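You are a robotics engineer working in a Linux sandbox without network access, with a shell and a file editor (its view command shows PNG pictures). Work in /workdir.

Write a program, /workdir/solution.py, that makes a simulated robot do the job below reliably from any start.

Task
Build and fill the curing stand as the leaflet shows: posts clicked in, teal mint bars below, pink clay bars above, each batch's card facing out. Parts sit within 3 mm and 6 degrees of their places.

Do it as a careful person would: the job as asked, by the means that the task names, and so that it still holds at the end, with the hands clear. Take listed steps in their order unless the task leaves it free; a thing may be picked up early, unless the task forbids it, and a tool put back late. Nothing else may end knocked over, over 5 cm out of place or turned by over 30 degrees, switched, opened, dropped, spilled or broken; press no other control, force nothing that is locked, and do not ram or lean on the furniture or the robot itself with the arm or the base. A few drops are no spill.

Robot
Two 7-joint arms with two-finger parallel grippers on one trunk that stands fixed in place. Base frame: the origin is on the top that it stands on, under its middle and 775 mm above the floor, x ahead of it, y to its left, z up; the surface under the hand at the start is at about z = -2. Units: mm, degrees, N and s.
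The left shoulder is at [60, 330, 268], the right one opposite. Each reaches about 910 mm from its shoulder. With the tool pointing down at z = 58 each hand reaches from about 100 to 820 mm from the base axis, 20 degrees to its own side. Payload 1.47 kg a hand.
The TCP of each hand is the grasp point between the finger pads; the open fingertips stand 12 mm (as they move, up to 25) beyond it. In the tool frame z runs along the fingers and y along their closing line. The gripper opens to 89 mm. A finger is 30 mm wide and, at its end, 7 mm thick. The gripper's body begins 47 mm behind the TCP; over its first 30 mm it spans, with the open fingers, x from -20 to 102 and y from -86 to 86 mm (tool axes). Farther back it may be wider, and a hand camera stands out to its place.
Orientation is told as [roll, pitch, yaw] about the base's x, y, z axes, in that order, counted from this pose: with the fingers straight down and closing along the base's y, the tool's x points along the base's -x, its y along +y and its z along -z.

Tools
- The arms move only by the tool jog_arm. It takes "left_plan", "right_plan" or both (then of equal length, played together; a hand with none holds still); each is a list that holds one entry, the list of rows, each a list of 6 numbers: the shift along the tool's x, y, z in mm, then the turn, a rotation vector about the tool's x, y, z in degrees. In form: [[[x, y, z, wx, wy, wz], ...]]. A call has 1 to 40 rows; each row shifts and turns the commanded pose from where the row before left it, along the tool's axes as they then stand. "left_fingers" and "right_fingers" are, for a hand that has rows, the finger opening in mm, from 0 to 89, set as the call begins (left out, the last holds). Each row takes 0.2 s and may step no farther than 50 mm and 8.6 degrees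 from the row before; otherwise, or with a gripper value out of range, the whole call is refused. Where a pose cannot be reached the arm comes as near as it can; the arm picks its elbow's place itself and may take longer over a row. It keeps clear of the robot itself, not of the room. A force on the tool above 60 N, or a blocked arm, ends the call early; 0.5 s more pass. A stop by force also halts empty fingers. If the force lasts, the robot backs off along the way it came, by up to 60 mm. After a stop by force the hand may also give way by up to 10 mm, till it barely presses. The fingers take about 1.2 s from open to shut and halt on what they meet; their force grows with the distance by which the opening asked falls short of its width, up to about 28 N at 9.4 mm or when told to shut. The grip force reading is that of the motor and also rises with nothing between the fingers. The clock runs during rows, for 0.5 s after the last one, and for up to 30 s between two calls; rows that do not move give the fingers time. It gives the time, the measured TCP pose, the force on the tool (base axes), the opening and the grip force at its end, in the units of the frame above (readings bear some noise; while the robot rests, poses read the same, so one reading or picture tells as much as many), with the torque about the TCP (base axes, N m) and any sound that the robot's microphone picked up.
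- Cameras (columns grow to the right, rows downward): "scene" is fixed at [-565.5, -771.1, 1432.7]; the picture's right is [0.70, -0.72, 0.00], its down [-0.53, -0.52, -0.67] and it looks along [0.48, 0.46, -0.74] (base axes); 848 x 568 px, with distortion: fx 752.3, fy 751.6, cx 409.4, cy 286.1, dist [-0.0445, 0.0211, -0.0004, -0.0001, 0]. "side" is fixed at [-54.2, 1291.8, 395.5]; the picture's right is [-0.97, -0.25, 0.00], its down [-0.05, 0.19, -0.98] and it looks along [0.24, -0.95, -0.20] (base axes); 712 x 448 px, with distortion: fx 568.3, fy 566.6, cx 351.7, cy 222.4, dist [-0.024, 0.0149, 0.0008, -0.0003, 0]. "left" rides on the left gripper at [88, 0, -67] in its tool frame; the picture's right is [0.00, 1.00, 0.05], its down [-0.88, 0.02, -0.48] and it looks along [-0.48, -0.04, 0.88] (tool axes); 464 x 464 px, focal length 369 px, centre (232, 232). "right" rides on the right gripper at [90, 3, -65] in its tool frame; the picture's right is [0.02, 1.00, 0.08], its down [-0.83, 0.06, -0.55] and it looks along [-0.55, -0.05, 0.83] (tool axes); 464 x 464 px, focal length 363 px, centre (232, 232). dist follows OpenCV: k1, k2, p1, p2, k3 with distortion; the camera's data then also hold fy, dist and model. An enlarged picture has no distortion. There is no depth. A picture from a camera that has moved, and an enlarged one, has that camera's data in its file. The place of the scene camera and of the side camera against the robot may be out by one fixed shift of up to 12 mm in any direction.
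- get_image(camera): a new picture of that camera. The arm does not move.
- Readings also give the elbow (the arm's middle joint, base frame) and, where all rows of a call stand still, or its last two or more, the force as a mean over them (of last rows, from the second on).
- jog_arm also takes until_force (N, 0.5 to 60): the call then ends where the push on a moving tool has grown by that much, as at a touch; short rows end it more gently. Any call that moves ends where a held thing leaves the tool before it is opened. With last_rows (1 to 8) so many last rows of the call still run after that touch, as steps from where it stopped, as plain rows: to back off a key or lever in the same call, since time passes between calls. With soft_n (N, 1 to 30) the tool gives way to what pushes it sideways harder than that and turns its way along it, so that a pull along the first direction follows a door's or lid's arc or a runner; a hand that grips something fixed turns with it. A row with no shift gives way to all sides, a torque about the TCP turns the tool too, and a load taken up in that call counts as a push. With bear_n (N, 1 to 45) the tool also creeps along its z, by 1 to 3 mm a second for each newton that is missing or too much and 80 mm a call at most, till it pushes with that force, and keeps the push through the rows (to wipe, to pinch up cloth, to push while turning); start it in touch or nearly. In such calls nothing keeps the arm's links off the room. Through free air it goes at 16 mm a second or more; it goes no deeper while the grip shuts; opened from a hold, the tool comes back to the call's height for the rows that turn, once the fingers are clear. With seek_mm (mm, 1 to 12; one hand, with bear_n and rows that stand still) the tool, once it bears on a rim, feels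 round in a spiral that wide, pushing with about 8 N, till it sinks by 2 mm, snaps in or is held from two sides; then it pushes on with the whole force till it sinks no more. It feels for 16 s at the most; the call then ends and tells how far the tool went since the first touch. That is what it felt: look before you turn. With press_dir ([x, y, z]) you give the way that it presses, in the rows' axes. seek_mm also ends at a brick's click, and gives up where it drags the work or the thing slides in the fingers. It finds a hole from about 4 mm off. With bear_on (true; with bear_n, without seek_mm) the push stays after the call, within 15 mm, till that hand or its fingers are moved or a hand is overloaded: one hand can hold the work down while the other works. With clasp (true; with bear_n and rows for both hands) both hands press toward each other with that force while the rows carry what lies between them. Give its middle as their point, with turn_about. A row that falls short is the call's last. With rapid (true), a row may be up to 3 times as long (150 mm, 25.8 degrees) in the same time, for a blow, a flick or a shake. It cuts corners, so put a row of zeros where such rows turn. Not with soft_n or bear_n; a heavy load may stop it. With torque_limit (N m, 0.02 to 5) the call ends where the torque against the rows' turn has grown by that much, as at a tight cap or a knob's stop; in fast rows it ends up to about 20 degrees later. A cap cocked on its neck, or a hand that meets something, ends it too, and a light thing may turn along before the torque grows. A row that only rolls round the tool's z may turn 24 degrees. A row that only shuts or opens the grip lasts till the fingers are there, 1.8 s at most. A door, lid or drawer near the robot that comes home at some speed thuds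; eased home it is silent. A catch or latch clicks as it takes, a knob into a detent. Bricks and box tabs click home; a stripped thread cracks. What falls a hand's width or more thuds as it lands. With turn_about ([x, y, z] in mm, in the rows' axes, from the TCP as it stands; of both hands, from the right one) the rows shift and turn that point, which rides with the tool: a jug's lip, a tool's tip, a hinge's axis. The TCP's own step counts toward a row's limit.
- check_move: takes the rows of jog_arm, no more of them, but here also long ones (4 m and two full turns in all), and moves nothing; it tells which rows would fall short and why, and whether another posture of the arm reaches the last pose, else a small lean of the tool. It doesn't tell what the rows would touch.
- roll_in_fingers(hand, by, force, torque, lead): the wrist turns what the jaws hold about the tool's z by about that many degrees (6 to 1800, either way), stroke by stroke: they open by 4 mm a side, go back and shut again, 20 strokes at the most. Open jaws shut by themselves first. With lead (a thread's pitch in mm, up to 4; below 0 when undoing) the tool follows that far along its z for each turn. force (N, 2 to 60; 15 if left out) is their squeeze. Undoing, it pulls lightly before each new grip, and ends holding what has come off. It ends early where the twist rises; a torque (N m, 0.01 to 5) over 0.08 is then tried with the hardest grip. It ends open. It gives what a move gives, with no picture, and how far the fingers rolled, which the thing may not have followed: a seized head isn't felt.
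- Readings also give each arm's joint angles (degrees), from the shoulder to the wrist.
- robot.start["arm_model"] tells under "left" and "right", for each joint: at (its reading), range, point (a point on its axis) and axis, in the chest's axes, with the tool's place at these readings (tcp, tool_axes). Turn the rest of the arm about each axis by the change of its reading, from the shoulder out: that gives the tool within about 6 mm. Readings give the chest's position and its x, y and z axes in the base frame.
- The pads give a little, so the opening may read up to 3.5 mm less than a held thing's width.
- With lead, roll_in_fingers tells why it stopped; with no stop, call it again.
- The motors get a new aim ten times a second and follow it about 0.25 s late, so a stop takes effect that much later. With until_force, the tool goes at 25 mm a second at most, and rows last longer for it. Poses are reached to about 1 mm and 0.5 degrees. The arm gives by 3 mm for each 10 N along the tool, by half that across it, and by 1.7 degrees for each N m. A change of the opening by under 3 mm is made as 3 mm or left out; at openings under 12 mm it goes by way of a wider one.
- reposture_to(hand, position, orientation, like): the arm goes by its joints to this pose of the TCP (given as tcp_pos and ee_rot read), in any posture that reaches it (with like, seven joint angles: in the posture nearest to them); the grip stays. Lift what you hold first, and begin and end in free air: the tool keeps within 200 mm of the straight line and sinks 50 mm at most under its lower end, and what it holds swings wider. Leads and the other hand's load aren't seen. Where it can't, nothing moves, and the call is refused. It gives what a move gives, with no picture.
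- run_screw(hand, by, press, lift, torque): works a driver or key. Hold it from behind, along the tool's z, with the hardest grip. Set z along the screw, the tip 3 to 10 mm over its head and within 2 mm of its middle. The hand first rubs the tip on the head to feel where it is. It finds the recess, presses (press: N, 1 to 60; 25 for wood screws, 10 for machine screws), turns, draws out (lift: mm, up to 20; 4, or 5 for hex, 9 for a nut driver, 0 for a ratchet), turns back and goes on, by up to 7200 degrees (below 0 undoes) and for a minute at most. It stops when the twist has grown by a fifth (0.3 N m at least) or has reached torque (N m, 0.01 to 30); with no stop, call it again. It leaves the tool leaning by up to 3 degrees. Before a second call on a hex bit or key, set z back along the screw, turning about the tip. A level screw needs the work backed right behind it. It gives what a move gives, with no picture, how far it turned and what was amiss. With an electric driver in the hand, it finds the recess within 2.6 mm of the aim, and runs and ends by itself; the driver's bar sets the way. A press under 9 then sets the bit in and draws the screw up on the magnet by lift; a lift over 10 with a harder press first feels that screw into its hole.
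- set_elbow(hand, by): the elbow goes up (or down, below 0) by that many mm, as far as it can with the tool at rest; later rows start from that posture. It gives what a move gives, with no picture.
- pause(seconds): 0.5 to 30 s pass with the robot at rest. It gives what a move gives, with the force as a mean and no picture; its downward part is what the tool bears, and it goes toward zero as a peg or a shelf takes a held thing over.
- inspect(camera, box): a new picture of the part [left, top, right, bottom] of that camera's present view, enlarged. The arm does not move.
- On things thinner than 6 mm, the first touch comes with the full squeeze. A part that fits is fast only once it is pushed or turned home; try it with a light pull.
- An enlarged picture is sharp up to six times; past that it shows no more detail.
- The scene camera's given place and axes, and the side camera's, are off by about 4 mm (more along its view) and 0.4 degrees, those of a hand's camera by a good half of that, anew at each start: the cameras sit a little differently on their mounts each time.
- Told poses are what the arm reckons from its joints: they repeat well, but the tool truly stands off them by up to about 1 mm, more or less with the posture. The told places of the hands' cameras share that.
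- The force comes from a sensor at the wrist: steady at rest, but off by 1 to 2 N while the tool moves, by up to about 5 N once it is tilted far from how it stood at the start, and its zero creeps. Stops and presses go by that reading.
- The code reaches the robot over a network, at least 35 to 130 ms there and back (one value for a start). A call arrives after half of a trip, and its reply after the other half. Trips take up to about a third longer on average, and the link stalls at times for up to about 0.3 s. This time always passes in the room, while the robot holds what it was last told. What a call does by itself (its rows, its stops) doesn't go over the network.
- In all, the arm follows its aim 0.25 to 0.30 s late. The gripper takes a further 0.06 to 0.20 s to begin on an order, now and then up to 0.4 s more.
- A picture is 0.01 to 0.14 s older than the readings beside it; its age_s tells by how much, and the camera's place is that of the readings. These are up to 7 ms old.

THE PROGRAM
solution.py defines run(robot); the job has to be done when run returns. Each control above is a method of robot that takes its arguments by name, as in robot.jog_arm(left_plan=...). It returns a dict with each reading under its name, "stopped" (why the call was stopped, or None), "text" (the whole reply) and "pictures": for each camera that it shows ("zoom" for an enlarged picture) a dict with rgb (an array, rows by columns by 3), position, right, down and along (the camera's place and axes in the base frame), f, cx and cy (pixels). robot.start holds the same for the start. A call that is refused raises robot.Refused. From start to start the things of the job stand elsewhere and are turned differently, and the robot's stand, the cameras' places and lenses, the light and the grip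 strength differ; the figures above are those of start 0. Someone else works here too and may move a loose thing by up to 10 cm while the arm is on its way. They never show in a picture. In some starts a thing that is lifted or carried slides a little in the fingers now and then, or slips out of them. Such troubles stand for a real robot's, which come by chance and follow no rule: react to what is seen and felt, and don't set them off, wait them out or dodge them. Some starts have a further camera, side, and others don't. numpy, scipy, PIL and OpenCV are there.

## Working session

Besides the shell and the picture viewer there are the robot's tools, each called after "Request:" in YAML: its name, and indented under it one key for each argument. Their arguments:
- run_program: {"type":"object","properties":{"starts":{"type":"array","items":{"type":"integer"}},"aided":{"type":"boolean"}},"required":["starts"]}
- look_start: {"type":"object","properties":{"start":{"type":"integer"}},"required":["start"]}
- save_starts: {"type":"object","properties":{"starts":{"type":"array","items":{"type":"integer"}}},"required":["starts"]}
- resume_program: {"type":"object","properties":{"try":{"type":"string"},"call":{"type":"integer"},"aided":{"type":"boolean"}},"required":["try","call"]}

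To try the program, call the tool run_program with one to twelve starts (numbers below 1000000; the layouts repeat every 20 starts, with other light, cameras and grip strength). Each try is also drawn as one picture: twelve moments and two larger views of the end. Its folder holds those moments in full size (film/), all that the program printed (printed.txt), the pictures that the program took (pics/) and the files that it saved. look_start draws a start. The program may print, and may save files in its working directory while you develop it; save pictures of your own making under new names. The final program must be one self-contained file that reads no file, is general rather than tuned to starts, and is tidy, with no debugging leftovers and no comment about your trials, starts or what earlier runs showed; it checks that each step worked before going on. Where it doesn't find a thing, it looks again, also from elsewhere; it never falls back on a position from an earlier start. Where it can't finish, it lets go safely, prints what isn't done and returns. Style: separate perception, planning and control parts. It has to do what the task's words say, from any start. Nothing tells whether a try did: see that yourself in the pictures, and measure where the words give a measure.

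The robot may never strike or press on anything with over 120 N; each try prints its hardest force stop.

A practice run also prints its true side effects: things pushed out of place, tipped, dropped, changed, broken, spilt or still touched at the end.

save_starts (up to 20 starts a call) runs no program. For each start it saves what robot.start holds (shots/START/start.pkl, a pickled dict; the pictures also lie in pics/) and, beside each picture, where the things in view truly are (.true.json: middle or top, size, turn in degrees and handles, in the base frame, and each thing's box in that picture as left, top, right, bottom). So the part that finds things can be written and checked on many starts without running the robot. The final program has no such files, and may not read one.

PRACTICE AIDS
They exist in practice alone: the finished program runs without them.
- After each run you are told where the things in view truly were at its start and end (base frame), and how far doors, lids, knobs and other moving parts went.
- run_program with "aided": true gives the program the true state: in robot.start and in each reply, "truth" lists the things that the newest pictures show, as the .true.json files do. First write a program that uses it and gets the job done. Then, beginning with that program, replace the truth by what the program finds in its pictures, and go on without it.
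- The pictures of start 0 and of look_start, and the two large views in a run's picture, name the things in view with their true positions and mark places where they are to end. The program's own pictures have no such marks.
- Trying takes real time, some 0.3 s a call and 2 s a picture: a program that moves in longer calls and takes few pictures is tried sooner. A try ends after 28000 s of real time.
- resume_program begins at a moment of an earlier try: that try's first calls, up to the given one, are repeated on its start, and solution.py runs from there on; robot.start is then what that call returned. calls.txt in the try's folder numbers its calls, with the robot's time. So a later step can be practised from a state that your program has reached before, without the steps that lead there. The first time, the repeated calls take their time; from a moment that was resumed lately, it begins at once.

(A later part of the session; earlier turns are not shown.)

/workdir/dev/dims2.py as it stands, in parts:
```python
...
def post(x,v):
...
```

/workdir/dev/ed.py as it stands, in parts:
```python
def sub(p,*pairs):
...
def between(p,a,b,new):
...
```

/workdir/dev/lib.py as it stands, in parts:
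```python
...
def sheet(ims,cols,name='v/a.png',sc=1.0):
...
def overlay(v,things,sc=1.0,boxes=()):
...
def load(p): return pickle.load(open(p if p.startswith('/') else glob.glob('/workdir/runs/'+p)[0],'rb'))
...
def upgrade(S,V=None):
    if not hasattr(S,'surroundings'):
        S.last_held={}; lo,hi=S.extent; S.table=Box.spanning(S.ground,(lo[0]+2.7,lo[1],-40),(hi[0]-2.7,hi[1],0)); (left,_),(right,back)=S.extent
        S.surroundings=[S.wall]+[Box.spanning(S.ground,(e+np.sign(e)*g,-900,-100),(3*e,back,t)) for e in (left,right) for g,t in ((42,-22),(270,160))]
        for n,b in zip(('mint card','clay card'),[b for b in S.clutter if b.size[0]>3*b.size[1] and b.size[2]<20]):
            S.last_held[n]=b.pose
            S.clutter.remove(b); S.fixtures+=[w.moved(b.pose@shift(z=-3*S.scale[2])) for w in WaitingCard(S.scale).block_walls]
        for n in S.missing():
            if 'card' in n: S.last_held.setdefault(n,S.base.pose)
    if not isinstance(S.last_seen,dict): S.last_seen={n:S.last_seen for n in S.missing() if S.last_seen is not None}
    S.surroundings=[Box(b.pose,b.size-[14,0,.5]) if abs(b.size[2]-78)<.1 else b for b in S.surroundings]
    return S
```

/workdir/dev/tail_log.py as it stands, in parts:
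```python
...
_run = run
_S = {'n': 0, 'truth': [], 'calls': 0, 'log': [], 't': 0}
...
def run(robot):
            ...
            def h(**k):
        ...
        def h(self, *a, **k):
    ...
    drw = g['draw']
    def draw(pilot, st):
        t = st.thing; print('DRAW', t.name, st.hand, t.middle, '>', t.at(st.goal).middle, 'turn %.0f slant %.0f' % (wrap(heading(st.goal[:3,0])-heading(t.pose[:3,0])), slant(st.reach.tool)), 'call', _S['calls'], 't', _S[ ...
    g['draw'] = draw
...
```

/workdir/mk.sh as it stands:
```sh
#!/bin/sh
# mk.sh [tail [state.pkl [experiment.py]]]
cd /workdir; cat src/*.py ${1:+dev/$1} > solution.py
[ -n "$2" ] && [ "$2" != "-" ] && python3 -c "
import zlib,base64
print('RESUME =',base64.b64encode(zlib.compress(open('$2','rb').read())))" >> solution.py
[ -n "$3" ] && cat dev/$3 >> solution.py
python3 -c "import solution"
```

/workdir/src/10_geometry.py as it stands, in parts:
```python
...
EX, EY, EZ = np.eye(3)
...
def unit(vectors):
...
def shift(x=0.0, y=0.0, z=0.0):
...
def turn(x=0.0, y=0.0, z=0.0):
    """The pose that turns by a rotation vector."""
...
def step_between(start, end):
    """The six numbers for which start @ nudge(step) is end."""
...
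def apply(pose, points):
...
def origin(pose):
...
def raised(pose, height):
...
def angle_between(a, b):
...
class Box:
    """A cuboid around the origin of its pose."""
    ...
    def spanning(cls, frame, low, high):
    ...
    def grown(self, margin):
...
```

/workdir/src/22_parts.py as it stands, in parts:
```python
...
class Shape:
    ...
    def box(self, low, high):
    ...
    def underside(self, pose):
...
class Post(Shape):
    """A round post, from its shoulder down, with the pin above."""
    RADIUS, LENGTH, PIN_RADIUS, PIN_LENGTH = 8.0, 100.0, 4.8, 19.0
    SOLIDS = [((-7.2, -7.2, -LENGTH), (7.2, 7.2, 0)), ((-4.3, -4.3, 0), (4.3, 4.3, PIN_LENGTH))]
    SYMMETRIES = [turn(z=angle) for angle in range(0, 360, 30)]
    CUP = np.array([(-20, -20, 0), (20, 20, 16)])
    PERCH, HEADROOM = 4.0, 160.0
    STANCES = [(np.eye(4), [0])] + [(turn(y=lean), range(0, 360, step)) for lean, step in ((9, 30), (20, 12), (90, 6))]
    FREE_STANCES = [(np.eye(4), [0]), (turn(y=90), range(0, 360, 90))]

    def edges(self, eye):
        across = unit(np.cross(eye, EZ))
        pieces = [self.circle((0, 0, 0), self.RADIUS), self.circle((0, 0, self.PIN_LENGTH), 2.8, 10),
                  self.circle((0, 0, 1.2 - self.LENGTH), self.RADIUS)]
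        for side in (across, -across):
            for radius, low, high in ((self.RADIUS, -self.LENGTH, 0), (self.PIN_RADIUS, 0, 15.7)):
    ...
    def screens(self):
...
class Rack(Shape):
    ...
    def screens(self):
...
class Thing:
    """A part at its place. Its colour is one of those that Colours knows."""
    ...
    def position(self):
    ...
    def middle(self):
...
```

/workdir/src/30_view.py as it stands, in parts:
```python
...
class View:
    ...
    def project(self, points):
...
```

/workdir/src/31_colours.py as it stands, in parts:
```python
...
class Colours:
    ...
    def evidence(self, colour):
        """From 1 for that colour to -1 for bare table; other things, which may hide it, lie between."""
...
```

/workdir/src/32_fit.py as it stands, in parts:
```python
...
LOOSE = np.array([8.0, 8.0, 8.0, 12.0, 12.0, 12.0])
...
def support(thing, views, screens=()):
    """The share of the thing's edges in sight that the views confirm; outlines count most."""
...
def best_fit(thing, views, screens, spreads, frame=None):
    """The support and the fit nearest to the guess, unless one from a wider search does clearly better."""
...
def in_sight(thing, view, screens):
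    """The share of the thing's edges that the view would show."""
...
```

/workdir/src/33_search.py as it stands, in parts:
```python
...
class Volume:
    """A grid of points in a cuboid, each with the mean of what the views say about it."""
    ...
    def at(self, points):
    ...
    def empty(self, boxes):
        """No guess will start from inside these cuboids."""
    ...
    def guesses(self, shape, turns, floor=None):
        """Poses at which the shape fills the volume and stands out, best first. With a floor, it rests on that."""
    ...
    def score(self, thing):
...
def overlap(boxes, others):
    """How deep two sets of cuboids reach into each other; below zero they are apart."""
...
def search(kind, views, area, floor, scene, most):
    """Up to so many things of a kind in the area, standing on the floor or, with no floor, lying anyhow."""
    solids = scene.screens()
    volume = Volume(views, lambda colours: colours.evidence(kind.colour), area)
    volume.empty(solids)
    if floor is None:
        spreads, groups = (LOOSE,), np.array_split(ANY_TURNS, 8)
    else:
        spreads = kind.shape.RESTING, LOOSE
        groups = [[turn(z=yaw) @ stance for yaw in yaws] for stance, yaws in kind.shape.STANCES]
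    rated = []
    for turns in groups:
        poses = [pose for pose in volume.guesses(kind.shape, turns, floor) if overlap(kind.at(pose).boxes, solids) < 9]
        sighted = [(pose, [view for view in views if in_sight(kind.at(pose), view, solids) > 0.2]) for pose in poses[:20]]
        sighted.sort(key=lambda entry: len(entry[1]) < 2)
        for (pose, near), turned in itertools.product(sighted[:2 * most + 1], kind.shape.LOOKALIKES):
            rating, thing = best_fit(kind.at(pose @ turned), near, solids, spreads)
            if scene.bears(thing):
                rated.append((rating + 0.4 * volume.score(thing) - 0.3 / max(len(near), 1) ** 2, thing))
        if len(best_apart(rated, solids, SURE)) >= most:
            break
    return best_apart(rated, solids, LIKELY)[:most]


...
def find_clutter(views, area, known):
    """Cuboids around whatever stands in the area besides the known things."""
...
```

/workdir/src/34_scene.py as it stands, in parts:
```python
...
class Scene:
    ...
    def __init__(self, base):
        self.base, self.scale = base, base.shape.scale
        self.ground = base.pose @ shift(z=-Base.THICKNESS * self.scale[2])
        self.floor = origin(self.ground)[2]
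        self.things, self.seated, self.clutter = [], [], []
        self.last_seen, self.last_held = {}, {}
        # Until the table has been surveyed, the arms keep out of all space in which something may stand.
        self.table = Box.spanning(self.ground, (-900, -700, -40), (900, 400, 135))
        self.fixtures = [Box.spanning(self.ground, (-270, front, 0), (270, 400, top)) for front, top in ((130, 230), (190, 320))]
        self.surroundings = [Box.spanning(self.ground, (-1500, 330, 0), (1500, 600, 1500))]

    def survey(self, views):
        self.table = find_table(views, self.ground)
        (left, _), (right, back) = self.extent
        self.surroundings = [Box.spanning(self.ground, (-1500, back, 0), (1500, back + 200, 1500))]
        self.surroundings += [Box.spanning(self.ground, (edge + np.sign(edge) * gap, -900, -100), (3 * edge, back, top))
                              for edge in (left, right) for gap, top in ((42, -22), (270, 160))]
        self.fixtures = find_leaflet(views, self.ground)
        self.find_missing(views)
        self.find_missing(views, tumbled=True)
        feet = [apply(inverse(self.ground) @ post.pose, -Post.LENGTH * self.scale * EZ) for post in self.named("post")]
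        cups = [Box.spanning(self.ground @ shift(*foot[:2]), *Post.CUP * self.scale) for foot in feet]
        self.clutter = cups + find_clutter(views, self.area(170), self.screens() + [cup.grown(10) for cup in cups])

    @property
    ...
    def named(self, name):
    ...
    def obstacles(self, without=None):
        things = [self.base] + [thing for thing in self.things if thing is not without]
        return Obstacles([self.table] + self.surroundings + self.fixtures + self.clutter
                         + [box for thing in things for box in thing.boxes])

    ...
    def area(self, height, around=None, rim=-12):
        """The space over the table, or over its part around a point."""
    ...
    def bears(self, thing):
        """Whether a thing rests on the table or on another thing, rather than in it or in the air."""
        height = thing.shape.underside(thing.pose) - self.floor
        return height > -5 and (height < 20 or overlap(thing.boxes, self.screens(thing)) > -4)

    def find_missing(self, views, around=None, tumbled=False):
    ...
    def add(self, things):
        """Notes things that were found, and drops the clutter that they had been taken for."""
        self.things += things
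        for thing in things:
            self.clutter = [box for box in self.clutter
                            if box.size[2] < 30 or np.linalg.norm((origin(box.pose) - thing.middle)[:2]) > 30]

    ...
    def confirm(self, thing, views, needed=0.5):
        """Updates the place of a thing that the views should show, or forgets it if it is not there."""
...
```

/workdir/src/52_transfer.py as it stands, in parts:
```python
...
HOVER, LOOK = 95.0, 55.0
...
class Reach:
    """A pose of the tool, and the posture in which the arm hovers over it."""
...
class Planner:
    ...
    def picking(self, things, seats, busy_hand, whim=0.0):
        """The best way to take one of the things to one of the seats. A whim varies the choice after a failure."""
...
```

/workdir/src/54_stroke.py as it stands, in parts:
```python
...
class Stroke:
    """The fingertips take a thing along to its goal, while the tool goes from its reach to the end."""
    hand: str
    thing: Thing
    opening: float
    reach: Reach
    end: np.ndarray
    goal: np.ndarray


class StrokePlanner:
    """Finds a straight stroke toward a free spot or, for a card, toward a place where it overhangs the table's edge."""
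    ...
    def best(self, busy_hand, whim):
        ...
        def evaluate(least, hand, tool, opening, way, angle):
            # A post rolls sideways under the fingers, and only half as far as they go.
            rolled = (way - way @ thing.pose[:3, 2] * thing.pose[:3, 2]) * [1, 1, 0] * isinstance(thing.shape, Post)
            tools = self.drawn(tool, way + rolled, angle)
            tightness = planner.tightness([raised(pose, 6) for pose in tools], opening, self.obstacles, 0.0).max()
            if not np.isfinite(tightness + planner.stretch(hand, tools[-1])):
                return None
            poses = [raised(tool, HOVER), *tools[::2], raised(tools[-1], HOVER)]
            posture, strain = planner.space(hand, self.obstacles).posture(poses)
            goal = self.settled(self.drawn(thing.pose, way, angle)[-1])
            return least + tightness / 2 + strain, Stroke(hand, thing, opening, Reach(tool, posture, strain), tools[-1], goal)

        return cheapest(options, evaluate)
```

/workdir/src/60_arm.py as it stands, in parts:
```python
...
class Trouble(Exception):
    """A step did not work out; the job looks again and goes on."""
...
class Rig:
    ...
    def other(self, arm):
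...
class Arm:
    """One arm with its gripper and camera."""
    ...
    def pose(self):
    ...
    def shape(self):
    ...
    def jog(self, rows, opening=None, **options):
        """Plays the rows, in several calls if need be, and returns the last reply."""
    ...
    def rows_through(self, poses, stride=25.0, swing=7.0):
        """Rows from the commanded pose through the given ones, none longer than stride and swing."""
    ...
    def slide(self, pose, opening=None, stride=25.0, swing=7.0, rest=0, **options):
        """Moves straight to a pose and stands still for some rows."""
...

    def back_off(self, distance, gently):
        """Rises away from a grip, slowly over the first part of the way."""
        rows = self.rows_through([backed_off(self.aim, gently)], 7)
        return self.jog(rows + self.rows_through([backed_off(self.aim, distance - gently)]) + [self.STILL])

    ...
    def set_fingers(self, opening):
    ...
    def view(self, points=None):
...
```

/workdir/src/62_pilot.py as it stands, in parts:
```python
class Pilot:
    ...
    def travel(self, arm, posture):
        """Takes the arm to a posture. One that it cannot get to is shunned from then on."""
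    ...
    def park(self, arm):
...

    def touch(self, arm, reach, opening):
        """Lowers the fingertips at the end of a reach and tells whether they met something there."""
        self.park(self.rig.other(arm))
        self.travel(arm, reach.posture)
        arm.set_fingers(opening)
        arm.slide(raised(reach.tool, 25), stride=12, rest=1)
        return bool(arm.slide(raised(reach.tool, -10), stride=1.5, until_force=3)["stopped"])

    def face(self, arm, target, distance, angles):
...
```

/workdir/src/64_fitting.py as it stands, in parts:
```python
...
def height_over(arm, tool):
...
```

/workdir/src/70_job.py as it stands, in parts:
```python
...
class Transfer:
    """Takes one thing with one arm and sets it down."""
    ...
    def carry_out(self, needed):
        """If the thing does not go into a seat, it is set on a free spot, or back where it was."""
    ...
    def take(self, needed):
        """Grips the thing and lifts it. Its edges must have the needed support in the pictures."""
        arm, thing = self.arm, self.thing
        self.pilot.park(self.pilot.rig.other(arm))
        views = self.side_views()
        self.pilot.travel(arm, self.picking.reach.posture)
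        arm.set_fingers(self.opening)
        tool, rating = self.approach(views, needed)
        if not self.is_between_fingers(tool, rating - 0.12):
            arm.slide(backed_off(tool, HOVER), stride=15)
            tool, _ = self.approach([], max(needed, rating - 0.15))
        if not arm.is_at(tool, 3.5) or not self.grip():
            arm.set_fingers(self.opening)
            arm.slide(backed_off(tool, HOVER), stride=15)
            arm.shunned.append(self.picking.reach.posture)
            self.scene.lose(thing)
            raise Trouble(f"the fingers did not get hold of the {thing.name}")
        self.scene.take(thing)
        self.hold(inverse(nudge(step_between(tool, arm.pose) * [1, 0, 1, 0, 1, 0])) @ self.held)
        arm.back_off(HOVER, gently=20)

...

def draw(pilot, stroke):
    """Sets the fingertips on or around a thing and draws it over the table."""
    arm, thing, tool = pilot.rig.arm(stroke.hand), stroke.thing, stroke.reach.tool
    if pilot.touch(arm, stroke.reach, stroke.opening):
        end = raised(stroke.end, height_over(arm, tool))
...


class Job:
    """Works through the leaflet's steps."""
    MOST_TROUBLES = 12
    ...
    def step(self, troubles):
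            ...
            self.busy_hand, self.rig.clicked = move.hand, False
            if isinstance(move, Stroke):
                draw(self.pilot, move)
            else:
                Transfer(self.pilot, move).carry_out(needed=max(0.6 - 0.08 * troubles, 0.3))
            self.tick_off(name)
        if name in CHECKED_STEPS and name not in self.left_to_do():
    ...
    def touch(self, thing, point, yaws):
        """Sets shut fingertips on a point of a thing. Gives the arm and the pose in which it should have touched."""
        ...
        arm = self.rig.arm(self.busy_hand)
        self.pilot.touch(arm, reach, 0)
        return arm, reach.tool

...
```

View /workdir/runs/037_start108/film.png

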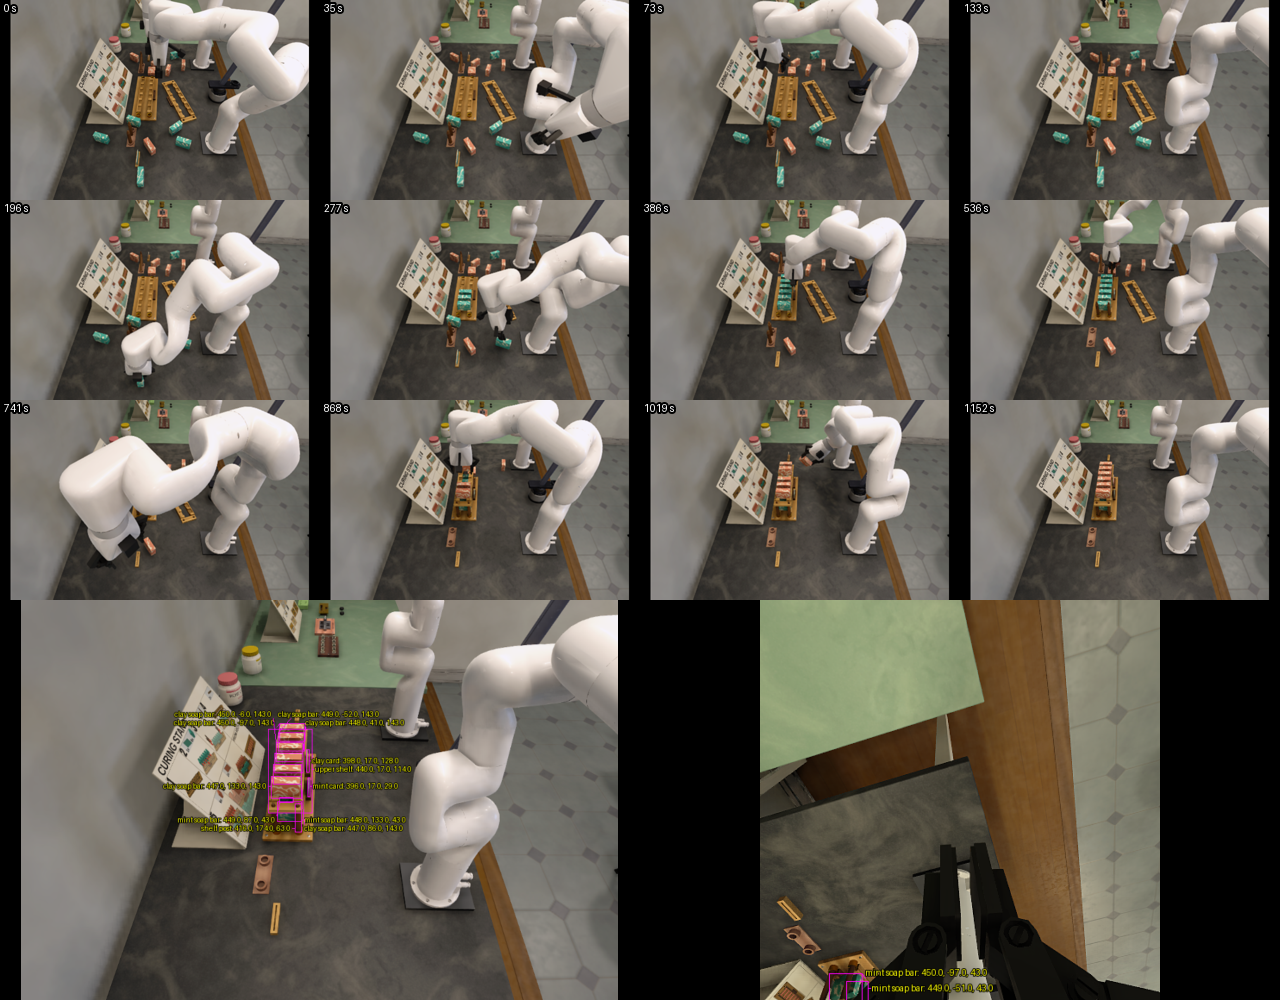

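```bash
cd /workdir && grep -n "saved\|searched\|TAKE post\|DRAW" runs/037_start108/printed.txt | cut -c1-150; cat > /tmp/d.py <<'E'
exec(open('/workdir/dev/lib.py').read())
fs=sorted(glob.glob('/workdir/runs/037_start108/state*.pkl'))
for f in fs:
    S=load(f)['scene']; print(f[-8:-4],[(t.position.round().tolist(),t.pose[:3,2].round(2).tolist()) for t in S.named('post') if t not in S.seated])
E
python3 /tmp/d.py | head -16
```

```text
1:  searched 18 None False missing {'post': 1}
2:  searched 18 None True missing {'post': 1}
22:  saved s019
23:  searched 10 None False missing {}
24:  searched 10 None True missing {}
89:TAKE post left [501. 343.  94.] w17 slant 0 cost 0.0 call 266 t 411.5 real 490
104:TAKE post left [502. 294.  93.] w17 slant 0 cost 0.0 call 296 t 461.4 real 527
116:TAKE post right [ 506. -305.   93.] w17 slant 0 cost 0.6 call 323 t 507.9 real 566
128:DRAW post left [513.5 296.6  -5.3] > [500.  536.5  -2.4] turn -0 slant 0 call 354 t 560.2
131:TAKE post left [500. 586.  -2.] w17 slant 42 cost 10.8 call 364 t 586.9 real 629
135:  saved s058
136:  searched 4 [499.7 585.8  30.1] False missing {'post': 1}
137:  searched 4 [499.7 585.8  30.1] True missing {'post': 1}
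156:  saved s077
157:  searched 10 None False missing {}
158:  searched 10 None True missing {}
159:TAKE post right [ 503. -272.   89.] w17 slant 0 cost 2.5 call 418 t 656.8 real 692
183:  saved s092
184:  searched 4 [448.7  18.7  30.1] False missing {}
185:  searched 4 [448.7  18.7  30.1] True missing {}
246:  saved s116
247:  searched 4 [ 410.6 -224.4   30.1] False missing {}
248:  searched 4 [ 410.6 -224.4   30.1] True missing {}
282:  saved s134
283:  searched 4 [448.7  18.7  30.1] False missing {}
284:  searched 4 [448.7  18.7  30.1] True missing {}
0089 [([501.0, 343.0, 93.0], [0.0, 0.0, 1.0]), ([503.0, 294.0, 93.0], [0.0, -0.0, 1.0]), ([506.0, -305.0, 93.0], [-0.0, -0.0, 1.0])]
0141 [([501.0, 343.0, 94.0], [0.0, 0.0, 1.0]), ([503.0, 294.0, 94.0], [-0.0, -0.0, 1.0]), ([506.0, -305.0, 93.0], [0.0, -0.0, 1.0]), ([513.0, 346.0, -4.0], [0.0, 1.0, 0.0])]
0162 [([501.0, 343.0, 94.0], [0.0, 0.0, 1.0]), ([503.0, 294.0, 94.0], [-0.0, -0.0, 1.0]), ([506.0, -305.0, 93.0], [0.0, -0.0, 1.0]), ([513.0, 346.0, -4.0], [0.0, 1.0, 0.0])]
0178 [([501.0, 343.0, 94.0], [0.0, 0.0, 1.0]), ([503.0, 294.0, 94.0], [-0.0, -0.0, 1.0]), ([506.0, -305.0, 93.0], [0.0, -0.0, 1.0]), ([513.0, 346.0, -4.0], [0.0, 1.0, 0.0])]
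0195 [([501.0, 343.0, 94.0], [0.0, 0.0, 1.0]), ([503.0, 294.0, 94.0], [-0.0, -0.0, 1.0]), ([506.0, -305.0, 93.0], [0.0, -0.0, 1.0]), ([513.0, 346.0, -4.0], [0.0, 1.0, 0.0])]
0212 [([501.0, 343.0, 94.0], [0.0, 0.0, 1.0]), ([503.0, 294.0, 93.0], [-0.0, -0.0, 1.0]), ([506.0, -305.0, 93.0], [0.0, -0.0, 1.0]), ([513.0, 346.0, -4.0], [0.0, 1.0, 0.0])]
0230 [([501.0, 343.0, 94.0], [0.0, 0.0, 1.0]), ([503.0, 294.0, 93.0], [-0.0, -0.0, 1.0]), ([506.0, -305.0, 93.0], [0.0, -0.0, 1.0]), ([513.0, 346.0, -4.0], [0.0, 1.0, 0.0])]
0266 [([501.0, 343.0, 94.0], [0.0, 0.0, 1.0]), ([503.0, 294.0, 93.0], [-0.0, -0.0, 1.0]), ([506.0, -305.0, 93.0], [0.0, -0.0, 1.0]), ([513.0, 344.0, -6.0], [-0.01, 1.0, 0.0])]
0296 [([502.0, 294.0, 93.0], [0.0, -0.0, 1.0]), ([506.0, -305.0, 93.0], [0.0, -0.0, 1.0]), ([513.0, 346.0, -5.0], [-0.01, 1.0, 0.0])]
0323 [([506.0, -305.0, 93.0], [0.0, -0.0, 1.0]), ([513.0, 346.0, -5.0], [-0.01, 1.0, 0.0])]
0354 [([513.0, 346.0, -5.0], [-0.01, 1.0, 0.0])]
0364 [([500.0, 586.0, -2.0], [-0.01, 1.0, 0.0])]
0368 []
0463 []
0481 []
0497 []
```

```bash
cd /workdir && cat > /tmp/d.py <<'E'
exec(open('/workdir/dev/lib.py').read())
S,V,p=load('037_start108/s077.pkl'); S.find_missing(V); good=S.things[-1]; print(good.position,good.pose[:3,2],S.floor,S.scale)
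for f in ['037_start108/survey.pkl','037_start108/s019.pkl']:
    S,V,p=load(f)
    if 'survey' in f:
        m=S.missing; S.missing=lambda:{k:v for k,v in m().items() if k in('upper shelf','mint bar','clay bar')}; S.find_missing(V)
    solids=S.screens(); kind=Thing('post',Post(S.scale),'brown'); most=4-len(S.named('post'))
    vol=Volume(V,lambda c:c.evidence('brown'),S.area(160,p)); vol.empty(solids)
    near=[v for v in V if in_sight(good,v,solids)>.2]
    r,g=best_fit(good,near,solids,(LOOSE,))
    print(f,len(V),len(near),'true: r %.2f vol %.2f'%(r,vol.score(g)), step_between(good.pose,g.pose),'overlap',overlap(g.boxes,solids),'under',g.shape.underside(g.pose)-S.floor)
    for stance,yaws in kind.shape.STANCES:
        print('  stance',angle_between(stance[:3,2],EZ))
        for pose in vol.guesses(kind.shape,[turn(z=y)@stance for y in yaws],S.floor+4*S.scale[2])[:2*most+1]:
            t=kind.at(pose); nr=[v for v in V if in_sight(t,v,solids)>.2]; r,h=best_fit(t,nr,solids,(kind.shape.RESTING,LOOSE))
            print('    ',t.position.round(),'ov %.0f n %d vol %.2f -> r %.2f vol %.2f'%(overlap(t.boxes,solids),len(nr),vol.score(t),r,vol.score(h)),h.position.round(),h.pose[:3,2],'under %.1f'%(h.shape.underside(h.pose)-S.floor))
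E
python3 /tmp/d.py
```

```text
[ 503.1  -271.78   88.76] [-0.02 -0.43  0.9 ] -9.884251915794124 [1.04 1.04 0.99]
037_start108/survey.pkl 18 10 true: r 0.65 vol 0.62 [-0.09 -0.3   0.36  0.39 -0.33 11.66] overlap -30.0 under 5.428031537686252
  stance 0.0
     [500. 347.  93.] ov -30 n 9 vol 1.02 -> r 0.79 vol 0.96 [501. 343.  93.] [0. 0. 1.] under 4.6
     [507. 296.  93.] ov -30 n 10 vol 0.94 -> r 0.78 vol 0.87 [503. 294.  93.] [ 0. -0.  1.] under 4.6
     [ 502. -307.   93.] ov -30 n 8 vol 0.90 -> r 0.70 vol 0.86 [ 506. -305.   93.] [-0. -0.  1.] under 4.1
     [ 505. -268.   93.] ov -30 n 9 vol 0.58 -> r 0.44 vol 0.66 [ 503. -271.   87.] [-0.04 -0.27  0.96] under -0.7
  stance 8.999999999999984
     [500. 342.  93.] ov -30 n 8 vol 0.95 -> r 0.79 vol 0.98 [501. 343.  93.] [0.   0.01 1.  ] under 4.5
     [506. 297.  93.] ov -30 n 10 vol 0.88 -> r 0.78 vol 0.87 [503. 294.  93.] [ 0. -0.  1.] under 4.6
     [ 507. -304.   93.] ov -30 n 8 vol 0.88 -> r 0.69 vol 0.86 [ 506. -305.   93.] [0.01 0.01 1.  ] under 3.9
     [ -42. -379.   93.] ov -30 n 1 vol 0.73 -> r 0.06 vol 0.55 [ -37. -382.   93.] [0.13 0.09 0.99] under 3.9
     [ 509. -272.   93.] ov -30 n 10 vol 0.73 -> r 0.40 vol 0.75 [ 503. -272.   89.] [-0.15 -0.19  0.97] under 1.6
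     [ -41. -473.   93.] ov -30 n 1 vol 0.71 -> r 0.09 vol 0.70 [ -43. -474.   93.] [ 0.13 -0.09  0.99] under 4.0
     [ -41. -503.   93.] ov -30 n 1 vol 0.71 -> r 0.12 vol 0.66 [ -41. -500.   93.] [ 0.09 -0.13  0.99] under 4.0
     [ -40. -547.   93.] ov -30 n 1 vol 0.70 -> r 0.10 vol 0.73 [ -42. -549.   93.] [0.12 0.1  0.99] under 3.9
     [ -41. -410.   93.] ov -30 n 1 vol 0.68 -> r 0.06 vol 0.55 [ -38. -404.   93.] [ 0.14 -0.08  0.99] under 3.9
  stance 19.999999999999993
     [ 506. -274.   89.] ov -30 n 10 vol 0.83 -> r 0.52 vol 0.63 [ 503. -270.   88.] [-0.04 -0.36  0.93] under 2.9
     [502. 347.  89.] ov -30 n 10 vol 0.82 -> r 0.50 vol 0.89 [502. 344.  89.] [0.16 0.08 0.98] under 0.1
     [500. 288.  89.] ov -30 n 10 vol 0.80 -> r 0.47 vol 0.82 [501. 293.  85.] [-0.13 -0.09  0.99] under -4.1
     [-31. 422.  89.] ov -30 n 1 vol 0.77 -> r 0.56 vol 0.37 [-29. 420.  83.] [ 0.47 -0.24  0.85] under 3.8
     [ -40. -380.   89.] ov -30 n 1 vol 0.74 -> r 0.16 vol 0.41 [ -42. -385.   89.] [0.25 0.23 0.94] under 4.0
     [ 507. -307.   89.] ov -26 n 10 vol 0.73 -> r 0.58 vol 0.87 [ 507. -305.   89.] [ 0.06 -0.03  1.  ] under 0.1
     [497. 332.  89.] ov -30 n 8 vol 0.72 -> r 0.71 vol 0.88 [501. 342.  87.] [-0.   -0.01  1.  ] under -2.1
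     [-46. 529.  89.] ov -30 n 1 vol 0.72 -> r 0.33 vol 0.48 [-37. 522. 101.] [0.41 0.2  0.89] under 18.5
     [ -39. -534.   89.] ov -30 n 1 vol 0.72 -> r 0.22 vol 0.41 [ -42. -533.   89.] [ 0.25 -0.24  0.94] under 4.0
  stance 90.0
     [297.  77.   2.] ov 10 n 13 vol 0.82 -> r 0.46 vol 0.74 [293.  74.   4.] [-0.3   0.95 -0.11] under 5.0
     [315.  36.   2.] ov 10 n 13 vol 0.81 -> r 0.50 vol 0.43 [308.  40.  -6.] [ 0.59 -0.81  0.02] under -5.3
     [314.   6.   2.] ov 10 n 13 vol 0.80 -> r 0.47 vol 0.23 [307.  -3.  -2.] [ 0.2  -0.98  0.  ] under -0.1
     [281.  96.   2.] ov 9 n 13 vol 0.77 -> r 0.63 vol 0.64 [284.  92.   6.] [-0.38  0.93 -0.  ] under 8.3
     [320. -13.   2.] ov 10 n 13 vol 0.68 -> r 0.52 vol 0.65 [321. -10.   7.] [ 0.32 -0.95  0.  ] under 9.0
     [ 511. -220.    2.] ov -25 n 11 vol 0.67 -> r 0.46 vol 0.74 [ 518. -228.   -6.] [0.01 1.   0.04] under -8.6
     [297.  60.   2.] ov 10 n 12 vol 0.67 -> r 0.41 vol 0.68 [299.  60.   6.] [-0.29  0.96 -0.03] under 7.6
     [ 517. -305.    2.] ov -28 n 11 vol 0.67 -> r 0.38 vol 0.69 [ 518. -309.   -1.] [ 0.01 -1.   -0.  ] under 1.7
     [508. 353.   2.] ov -20 n 11 vol 0.64 -> r 0.42 vol 0.65 [513. 357.  -4.] [-0.  1.  0.] under -2.1
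037_start108/s019.pkl 10 3 true: r 0.66 vol 0.57 [-0.26 -0.3  -0.42  0.63  0.12 30.86] overlap -14.837930732612833 under 4.9104167584867895
  stance 0.0
     [ 505. -310.   93.] ov 10 n 4 vol 0.91 -> r 0.78 vol 0.93 [ 506. -305.   93.] [ 0. -0.  1.] under 4.1
     [503. 347.  93.] ov 12 n 3 vol 0.89 -> r 0.80 vol 0.84 [501. 343.  93.] [-0. -0.  1.] under 4.2
     [507. 299.  93.] ov 9 n 3 vol 0.85 -> r 0.76 vol 0.76 [503. 294.  93.] [-0. -0.  1.] under 4.1
  stance 8.999999999999984
     [ 508. -302.   93.] ov 13 n 4 vol 0.94 -> r 0.73 vol 0.91 [ 505. -305.   92.] [-0.04 -0.    1.  ] under 2.5
     [524. 646.  93.] ov -30 n 1 vol 0.91 -> r 0.66 vol 0.63 [527. 644. 104.] [ 0.31 -0.25  0.92] under 19.1
     [503. 342.  93.] ov 12 n 3 vol 0.88 -> r 0.78 vol 0.87 [501. 343.  93.] [ 0.   -0.02  1.  ] under 3.7
  stance 19.999999999999993
     [528. 644.  89.] ov -30 n 1 vol 0.88 -> r 0.59 vol 0.45 [526. 648.  90.] [ 0.23 -0.26  0.94] under 4.1
     [451. 644.  89.] ov -30 n 1 vol 0.86 -> r 0.65 vol 0.61 [451. 644. 106.] [-0.47 -0.24  0.85] under 26.8
     [505. 644.  89.] ov -30 n 1 vol 0.86 -> r 0.69 vol 0.55 [503. 645. 101.] [-0.44 -0.25  0.86] under 21.3
  stance 90.0
     [312.  42.   2.] ov 11 n 5 vol 0.85 -> r 0.49 vol 0.26 [304.  46.   3.] [ 0.57 -0.82  0.08] under -2.7
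     [278. 100.   2.] ov 11 n 4 vol 0.83 -> r 0.35 vol 0.50 [276.  96.   3.] [-0.45  0.89 -0.  ] under 5.1
     [300.  74.   2.] ov 11 n 4 vol 0.82 -> r 0.29 vol 0.36 [294.  69.   1.] [-0.22  0.97  0.  ] under 3.6
```

```bash
cd /workdir && cat > /tmp/d.py <<'E'
exec(open('/workdir/dev/lib.py').read())
S,V,p=load('037_start108/s077.pkl'); S.find_missing(V); good=S.things[-1]
false=[t for t in load('037_start108/state0141.pkl')['scene'].named('post')][-1]
ims=[]
for f in ['037_start108/survey.pkl','037_start108/s019.pkl']:
    _,V,p=load(f); S=load('037_start108/state0089.pkl')['scene']
    solids=S.screens(); kind=Thing('post',Post(S.scale),'brown'); most=1
    vol=Volume(V,lambda c:c.evidence('brown'),S.area(160,p)); vol.empty(solids)
    print('true',[vol.at(apply(good.pose,q)).round(1) for q in good.shape.probes])
    print('false',support(false,V,solids),[vol.at(apply(false.pose,q)).round(1) for q in good.shape.probes])
    for lean in (18,20,26):
        for pose in vol.guesses(kind.shape,[turn(z=y)@turn(y=lean) for y in range(0,360,12)],S.floor+4*S.scale[2]):
            t=kind.at(pose)
            if np.linalg.norm(t.position-good.position)>25: continue
            nr=[v for v in V if in_sight(t,v,solids)>.2]; r,h=best_fit(t,nr,solids,(kind.shape.RESTING,LOOSE)); r2,h2=best_fit(h,nr,solids,(LOOSE,))
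            print(lean,t.position.round(),t.pose[:3,2],'vol %.2f -> r %.2f vol %.2f'%(vol.score(t),r,vol.score(h)),h.pose[:3,2],'again %.2f'%r2,h2.pose[:3,2])
    for v in [v for v in V if in_sight(good,v,solids)>.5][:4]:
        c=v.project(good.middle[None])[0].astype(int); im=overlay(v,[good],3.0); a=np.clip(c*3-175,0,464*3-350)
        ims.append(im[a[1]:a[1]+350,a[0]:a[0]+350])
sheet(ims,4)
E
python3 /tmp/d.py
```

```text
true [array([0.8, 0.8, 0.7, 0.7, 0.7, 0.7, 0.7, 0.8, 0.9, 1. , 0.9, 0.9, 0.9], dtype=float32), array([ 0.8,  0.6,  0.5,  0.3,  0.5,  0.5,  0.8,  0.8,  0.7,  0.7,  0.7,  0.2,  0.7,  0.7,  0.6,  0.2,  0.1,  0.1,  0.4,  0.2,  0.2, -0.1, -0.2, -0.4,  0.6,  0.5,  0.2,
        0.1, -0.2,  0.2, -0.5, -0.7], dtype=float32)]
false 0.6126190195781933 [array([0.3, 0.3, 0.5, 0.7, 0.9, 0.9, 0.9, 0.8, 0.8, 0.9, 0.9, 0.9, 0.8], dtype=float32), array([ 0.4,  0.7,  0.9,  0.9,  0.8,  0.7, -0. , -0. , -0. , -0. , -0. , -0. , -0.8, -0.9, -0.6, -0.5, -0.5, -0.5,  0.4,  0.4,  0.9,  0.6,  0.7,  0.9,  0.2, -0.6,  0.8,
       -0.2,  0.7, -0.2,  0.8,  0.1], dtype=float32)]
18 [ 507. -273.   90.] [-0.15 -0.27  0.95] vol 0.84 -> r 0.43 vol 0.77 [-0.16 -0.27  0.95] again 0.52 [-0.01 -0.41  0.91]
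18 [ 498. -259.   90.] [-0.3   0.06  0.95] vol 0.59 -> r 0.33 vol 0.55 [-0.3   0.01  0.95] again 0.37 [-0.24 -0.07  0.97]
20 [ 506. -274.   89.] [-0.17 -0.3   0.94] vol 0.83 -> r 0.52 vol 0.63 [-0.04 -0.36  0.93] again 0.65 [-0.02 -0.42  0.91]
20 [ 497. -259.   89.] [-0.31  0.14  0.94] vol 0.58 -> r 0.36 vol 0.62 [-0.19 -0.08  0.98] again 0.39 [-0.21 -0.14  0.97]
26 [ 505. -265.   86.] [-0.05 -0.44  0.9 ] vol 0.81 -> r 0.64 vol 0.64 [-0.02 -0.44  0.9 ] again 0.65 [-0.03 -0.42  0.9 ]
true [array([0.9, 0.8, 0.8, 0.7, 0.7, 0.8, 0.9, 0.8, 0.8, 0.8, 0.9, 0.8, 0.8], dtype=float32), array([ 0.6,  0.4,  0.1,  0.1,  0.2,  0.4,  0.7,  0.8,  0.7,  0.7,  0.3,  0.3,  0.6,  0.7,  0.5,  0.6,  0.6,  0.6,  0.8,  0.7,  0.9,  0.7,  0.3,  0.2,  0.1, -0.4,  0.2,
       -0.2,  0.1,  0.1, -1. , -1. ], dtype=float32)]
false 0.6035358120322919 [array([0.8, 0.7, 0.8, 0.9, 1. , 0.9, 0.8, 0.8, 0.8, 0.9, 0.9, 0.9, 0.7], dtype=float32), array([ 0.6,  0.7,  1. ,  0.8,  0.6,  0.9, -0. , -0. , -0. , -0. , -0. , -0. , -0.9, -0.9, -0.5, -0.4, -0.9, -0.9,  0.7,  0.8,  1. ,  0.7,  0.8,  1. ,  0.4, -1. ,  0.9,
       -0.3,  0.4, -0.8,  0.7, -0.4], dtype=float32)]
18 [ 501. -275.   90.] [ 0.03 -0.31  0.95] vol 0.74 -> r 0.59 vol 0.62 [-0.01 -0.42  0.91] again 0.66 [-0.03 -0.43  0.9 ]
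18 [ 494. -260.   90.] [-0.3   0.06  0.95] vol 0.58 -> r 0.24 vol 0.54 [-0.28  0.13  0.95] again 0.27 [-0.29  0.21  0.93]
20 [ 501. -274.   89.] [ 0.04 -0.34  0.94] vol 0.75 -> r 0.63 vol 0.60 [-0.02 -0.44  0.9 ] again 0.66 [-0.03 -0.44  0.9 ]
20 [ 500. -258.   89.] [-0.31 -0.14  0.94] vol 0.60 -> r 0.32 vol 0.52 [-0.27 -0.2   0.94] again 0.33 [-0.23 -0.23  0.94]
26 [ 501. -274.   86.] [ 0.05 -0.44  0.9 ] vol 0.81 -> r 0.66 vol 0.63 [-0.03 -0.44  0.9 ] again 0.66 [-0.03 -0.44  0.9 ]
26 [ 488. -263.   86.] [-0.43 -0.09  0.9 ] vol 0.57 -> r 0.26 vol 0.51 [-0.43 -0.09  0.9 ] again 0.36 [-0.27 -0.25  0.93]
```

View /workdir/v/a.png

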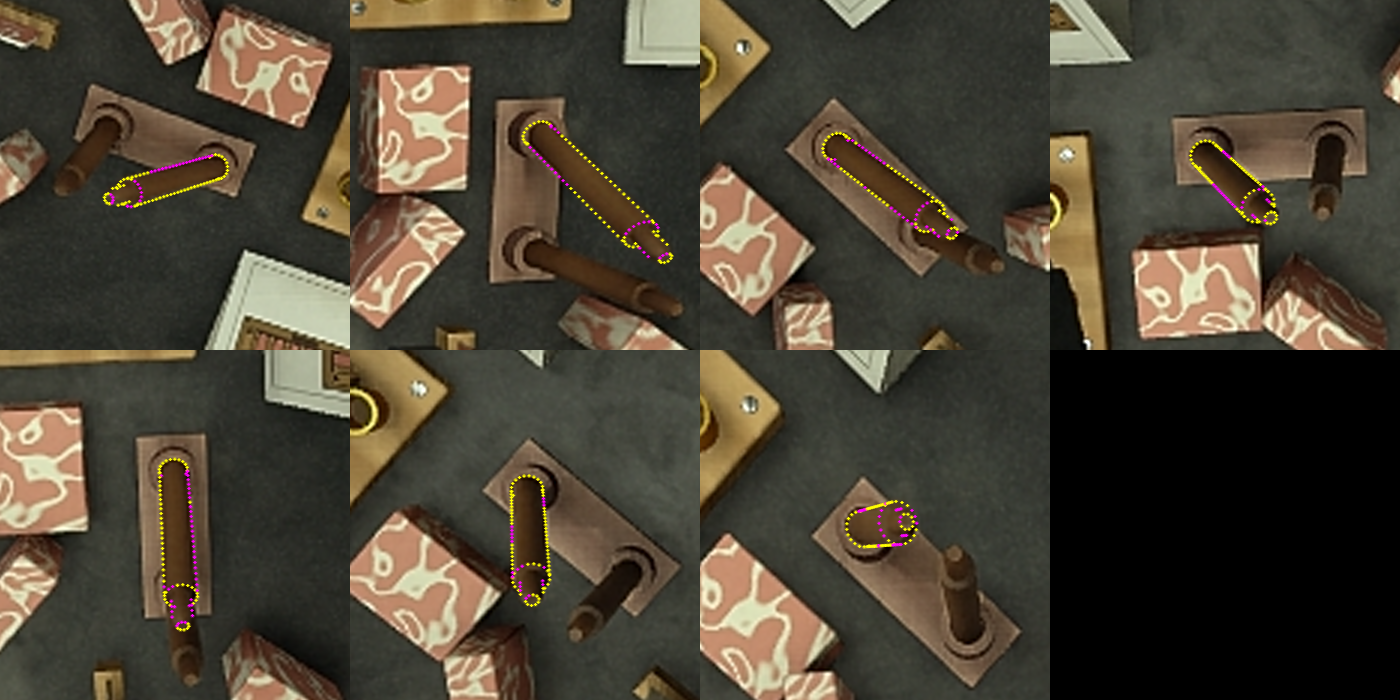

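```bash
cd /workdir && python3 - <<'E'
exec(open('/workdir/dev/ed.py').read())
sub('22_parts.py','((9, 30), (20, 12), (90, 6))','((9, 30), (18, 12), (26, 12), (90, 6))')
sub('33_search.py','''            rating, thing = best_fit(kind.at(pose @ turned), near, solids, spreads)
''','''            rating, thing = best_fit(kind.at(pose @ turned), near, solids, spreads)
            if 0.4 < rating < 0.65 and len(near) > 1:
                rating, thing = best_fit(thing, near, solids, spreads)
''')
sub('34_scene.py','self.things, self.seated, self.clutter = [], [], []','self.things, self.seated, self.cups, self.clutter = [], [], [], []',
'''        cups = [Box.spanning(self.ground @ shift(*foot[:2]), *Post.CUP * self.scale) for foot in feet]
        self.clutter = cups + find_clutter(views, self.area(170), self.screens() + [cup.grown(10) for cup in cups])
''','''        self.cups = [Box.spanning(self.ground @ shift(*foot[:2]), *Post.CUP * self.scale) for foot in feet]
        self.clutter = find_clutter(views, self.area(170), self.screens() + [cup.grown(10) for cup in self.cups])
''','''for post in self.named("post")]
''','''for post in self.named("post")
                if post.pose[2, 2] > 0.7]
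''','self.fixtures + self.clutter\n','self.fixtures + self.cups + self.clutter\n',
'''        return height > -5 and (height < 20''','''        through_cup = thing.pose[2, 2] < 0.7 and overlap(thing.boxes, [Box(cup.pose, 0.4 * cup.size) for cup in self.cups]) > 0
        return height > -5 and not through_cup and (height < 20''',
'''            self.clutter = [box for box in self.clutter
                            if box.size[2] < 30 or np.linalg.norm((origin(box.pose) - thing.middle)[:2]) > 30]''',
'''            self.clutter = [box for box in self.clutter if np.linalg.norm((origin(box.pose) - thing.middle)[:2]) > 30]''')
sub('62_pilot.py','''    def touch(self, arm, reach, opening):
        """Lowers the fingertips at the end of a reach and tells whether they met something there."""
        self.park(self.rig.other(arm))
        self.travel(arm, reach.posture)
        arm.set_fingers(opening)
        arm.slide(raised(reach.tool, 25), stride=12, rest=1)
        return bool(arm.slide(raised(reach.tool, -10), stride=1.5, until_force=3)["stopped"])
''','''    def hover(self, arm, reach, opening):
        self.park(self.rig.other(arm))
        self.travel(arm, reach.posture)
        arm.set_fingers(opening)
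''')
sub('60_arm.py','''    def back_off(self, distance, gently):''','''    def touch(self, pose):
        """Comes down to a pose and tells whether the fingertips met something there."""
        self.slide(raised(pose, 25), stride=12, rest=1)
        return bool(self.slide(raised(pose, -10), stride=1.5, until_force=3)["stopped"])

    def back_off(self, distance, gently):''')
sub('70_job.py','''        self.pilot.travel(arm, self.picking.reach.posture)
        arm.set_fingers(self.opening)
        tool, rating''','''        self.pilot.hover(arm, self.picking.reach, self.opening)
        tool, rating''','''        self.pilot.touch(arm, reach, 0)
''','''        self.pilot.hover(arm, reach, 0)
        arm.touch(reach.tool)
''','''            if isinstance(move, Stroke):
                draw(self.pilot, move)
            else:
                Transfer(self.pilot, move).carry_out(needed=max(0.6 - 0.08 * troubles, 0.3))
''','''            needed = max(0.6 - 0.08 * troubles, 0.3)
            if isinstance(move, Stroke):
                draw(self.pilot, move, needed)
            else:
                Transfer(self.pilot, move).carry_out(needed)
''')
between('70_job.py','def draw(pilot, stroke):','class Job:','''def draw(pilot, stroke, needed):
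    """Sets the fingertips on or around a thing and draws it over the table, if its edges have the needed support."""
    arm, scene, thing, tool = pilot.rig.arm(stroke.hand), pilot.scene, stroke.thing, stroke.reach.tool
    pilot.hover(arm, stroke.reach, stroke.opening)
    scene.confirm(thing, [arm.view()], needed)
    if thing not in scene.things or np.linalg.norm(thing.position - origin(stroke.start)) > 2 * StrokePlanner.PLAY:
        raise Trouble(f"the {thing.name} is not where it was")
    if arm.touch(tool):
        end = raised(stroke.end, height_over(arm, tool))
        beyond = shift(*StrokePlanner.PLAY * unit(origin(stroke.end) - origin(tool))) @ end
        arm.jog([arm.STILL] * 3 + arm.rows_through([beyond, beyond, end], 8, 3), bear_n=5, until_force=18)
        thing.pose = shift(*(origin(arm.pose) - origin(end))[:2]) @ stroke.goal
    arm.back_off(HOVER, gently=14)
    scene.last_held[thing.name] = thing.pose
    scene.confirm(thing, [arm.view()], 0.6)


''')
sub('54_stroke.py','''    """The fingertips take a thing along to its goal, while''','''    """The fingertips take a thing along from its start to its goal, while''','''    end: np.ndarray
    goal''','''    end: np.ndarray
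    start: np.ndarray
    goal''','''            return least + tightness / 2 + strain, Stroke(hand, thing, opening, Reach(tool, posture, strain), tools[-1], goal)
''','''            stroke = Stroke(hand, thing, opening, Reach(tool, posture, strain), tools[-1], thing.pose, goal)
            return least + tightness / 2 + strain, stroke
''')
for f in ('dev/tail_log.py','dev/lib.py'):
    s=open(f).read(); s=s.replace("    if not isinstance(S.last_seen,dict)","    if not hasattr(S,'cups'): S.cups=[b for b in S.clutter if b.size[2]<30]; S.clutter=[b for b in S.clutter if b.size[2]>=30]\n    if not isinstance(S.last_seen,dict)").replace("def draw(pilot, st):","def draw(pilot, st, needed):").replace("drw(pilot, st)","drw(pilot, st, needed)"); open(f,'w').write(s)
E
sed -i 's/^fs=.*/fs={int(f.split("start")[1].split("\/")[0]):f for f in sorted(glob.glob("\/workdir\/runs\/%s*\/survey.pkl"%(sys.argv[2] if len(sys.argv)>2 else "")))}/' dev/t_surveys.py
(python3 dev/t_surveys.py 0 037; python3 dev/t_posts.py old) > /tmp/o1 2>&1 & python3 dev/t_surveys.py 1 037 > /tmp/o2 2>&1; wait; cat /tmp/o1 /tmp/o2
```

```text
101 037_start101/s {} {} 37s min support 0.71
104 037_start104/s {} {} 39s min support 0.71
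108 037_start108/s {} {} 51s min support 0.65
115 037_start115/s {} {} 45s min support 0.77
['a70/0.801/0.54', 'a70/0.811/0.53', 'S', 'S', 'S', 'S', 'a', 'a1/0.50', 'a1/0.48', 'a1/0.50']
102 037_start102/s {} {} 35s min support 0.77
106 037_start106/s {} {} 37s min support 0.79
111 037_start111/s {'clay bar': 1} {'clay bar': 1} 68s min support 0.73
117 037_start117/s {} {} 36s min support 0.75
```

```bash
cd /workdir && cat > dev/x_slips.py <<'E'
def experiment(robot):
    rng = np.random.default_rng(int(abs(robot.start['left_tcp_pos'][0]) * 10 + abs(robot.start['pictures']['scene']['position'][0]) * 100))
    bo = Arm.back_off; count = {}
    def back_off(arm, distance, gently):
        f = _sys._getframe(1)
        if f.f_code.co_name == 'take' and arm.load:
            T = f.f_locals['self']; kind = T.thing.name.split()[-1]
            if count.get(T.thing.name, 0) < 1 and rng.random() < dict(card=0.5, post=0.3, bar=0.12, shelf=0.4)[kind]:
                count[T.thing.name] = 1; h = rng.uniform(20, 95); print('X DROP', T.thing.name, 'h %.0f' % h, _S['calls'])
                bo(arm, h, 15)
                load, arm.load = arm.load, []
                arm.slide(raised(arm.aim, 10), opening=T.width + 8, stride=4); arm.slide(raised(arm.aim, 60)); arm.set_fingers(0)
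                raise Slip
        return bo(arm, distance, gently)
    Arm.back_off = back_off
    _run(robot)
E
./mk.sh tail_log.py - x_slips.py
```

```text
(no output)
```

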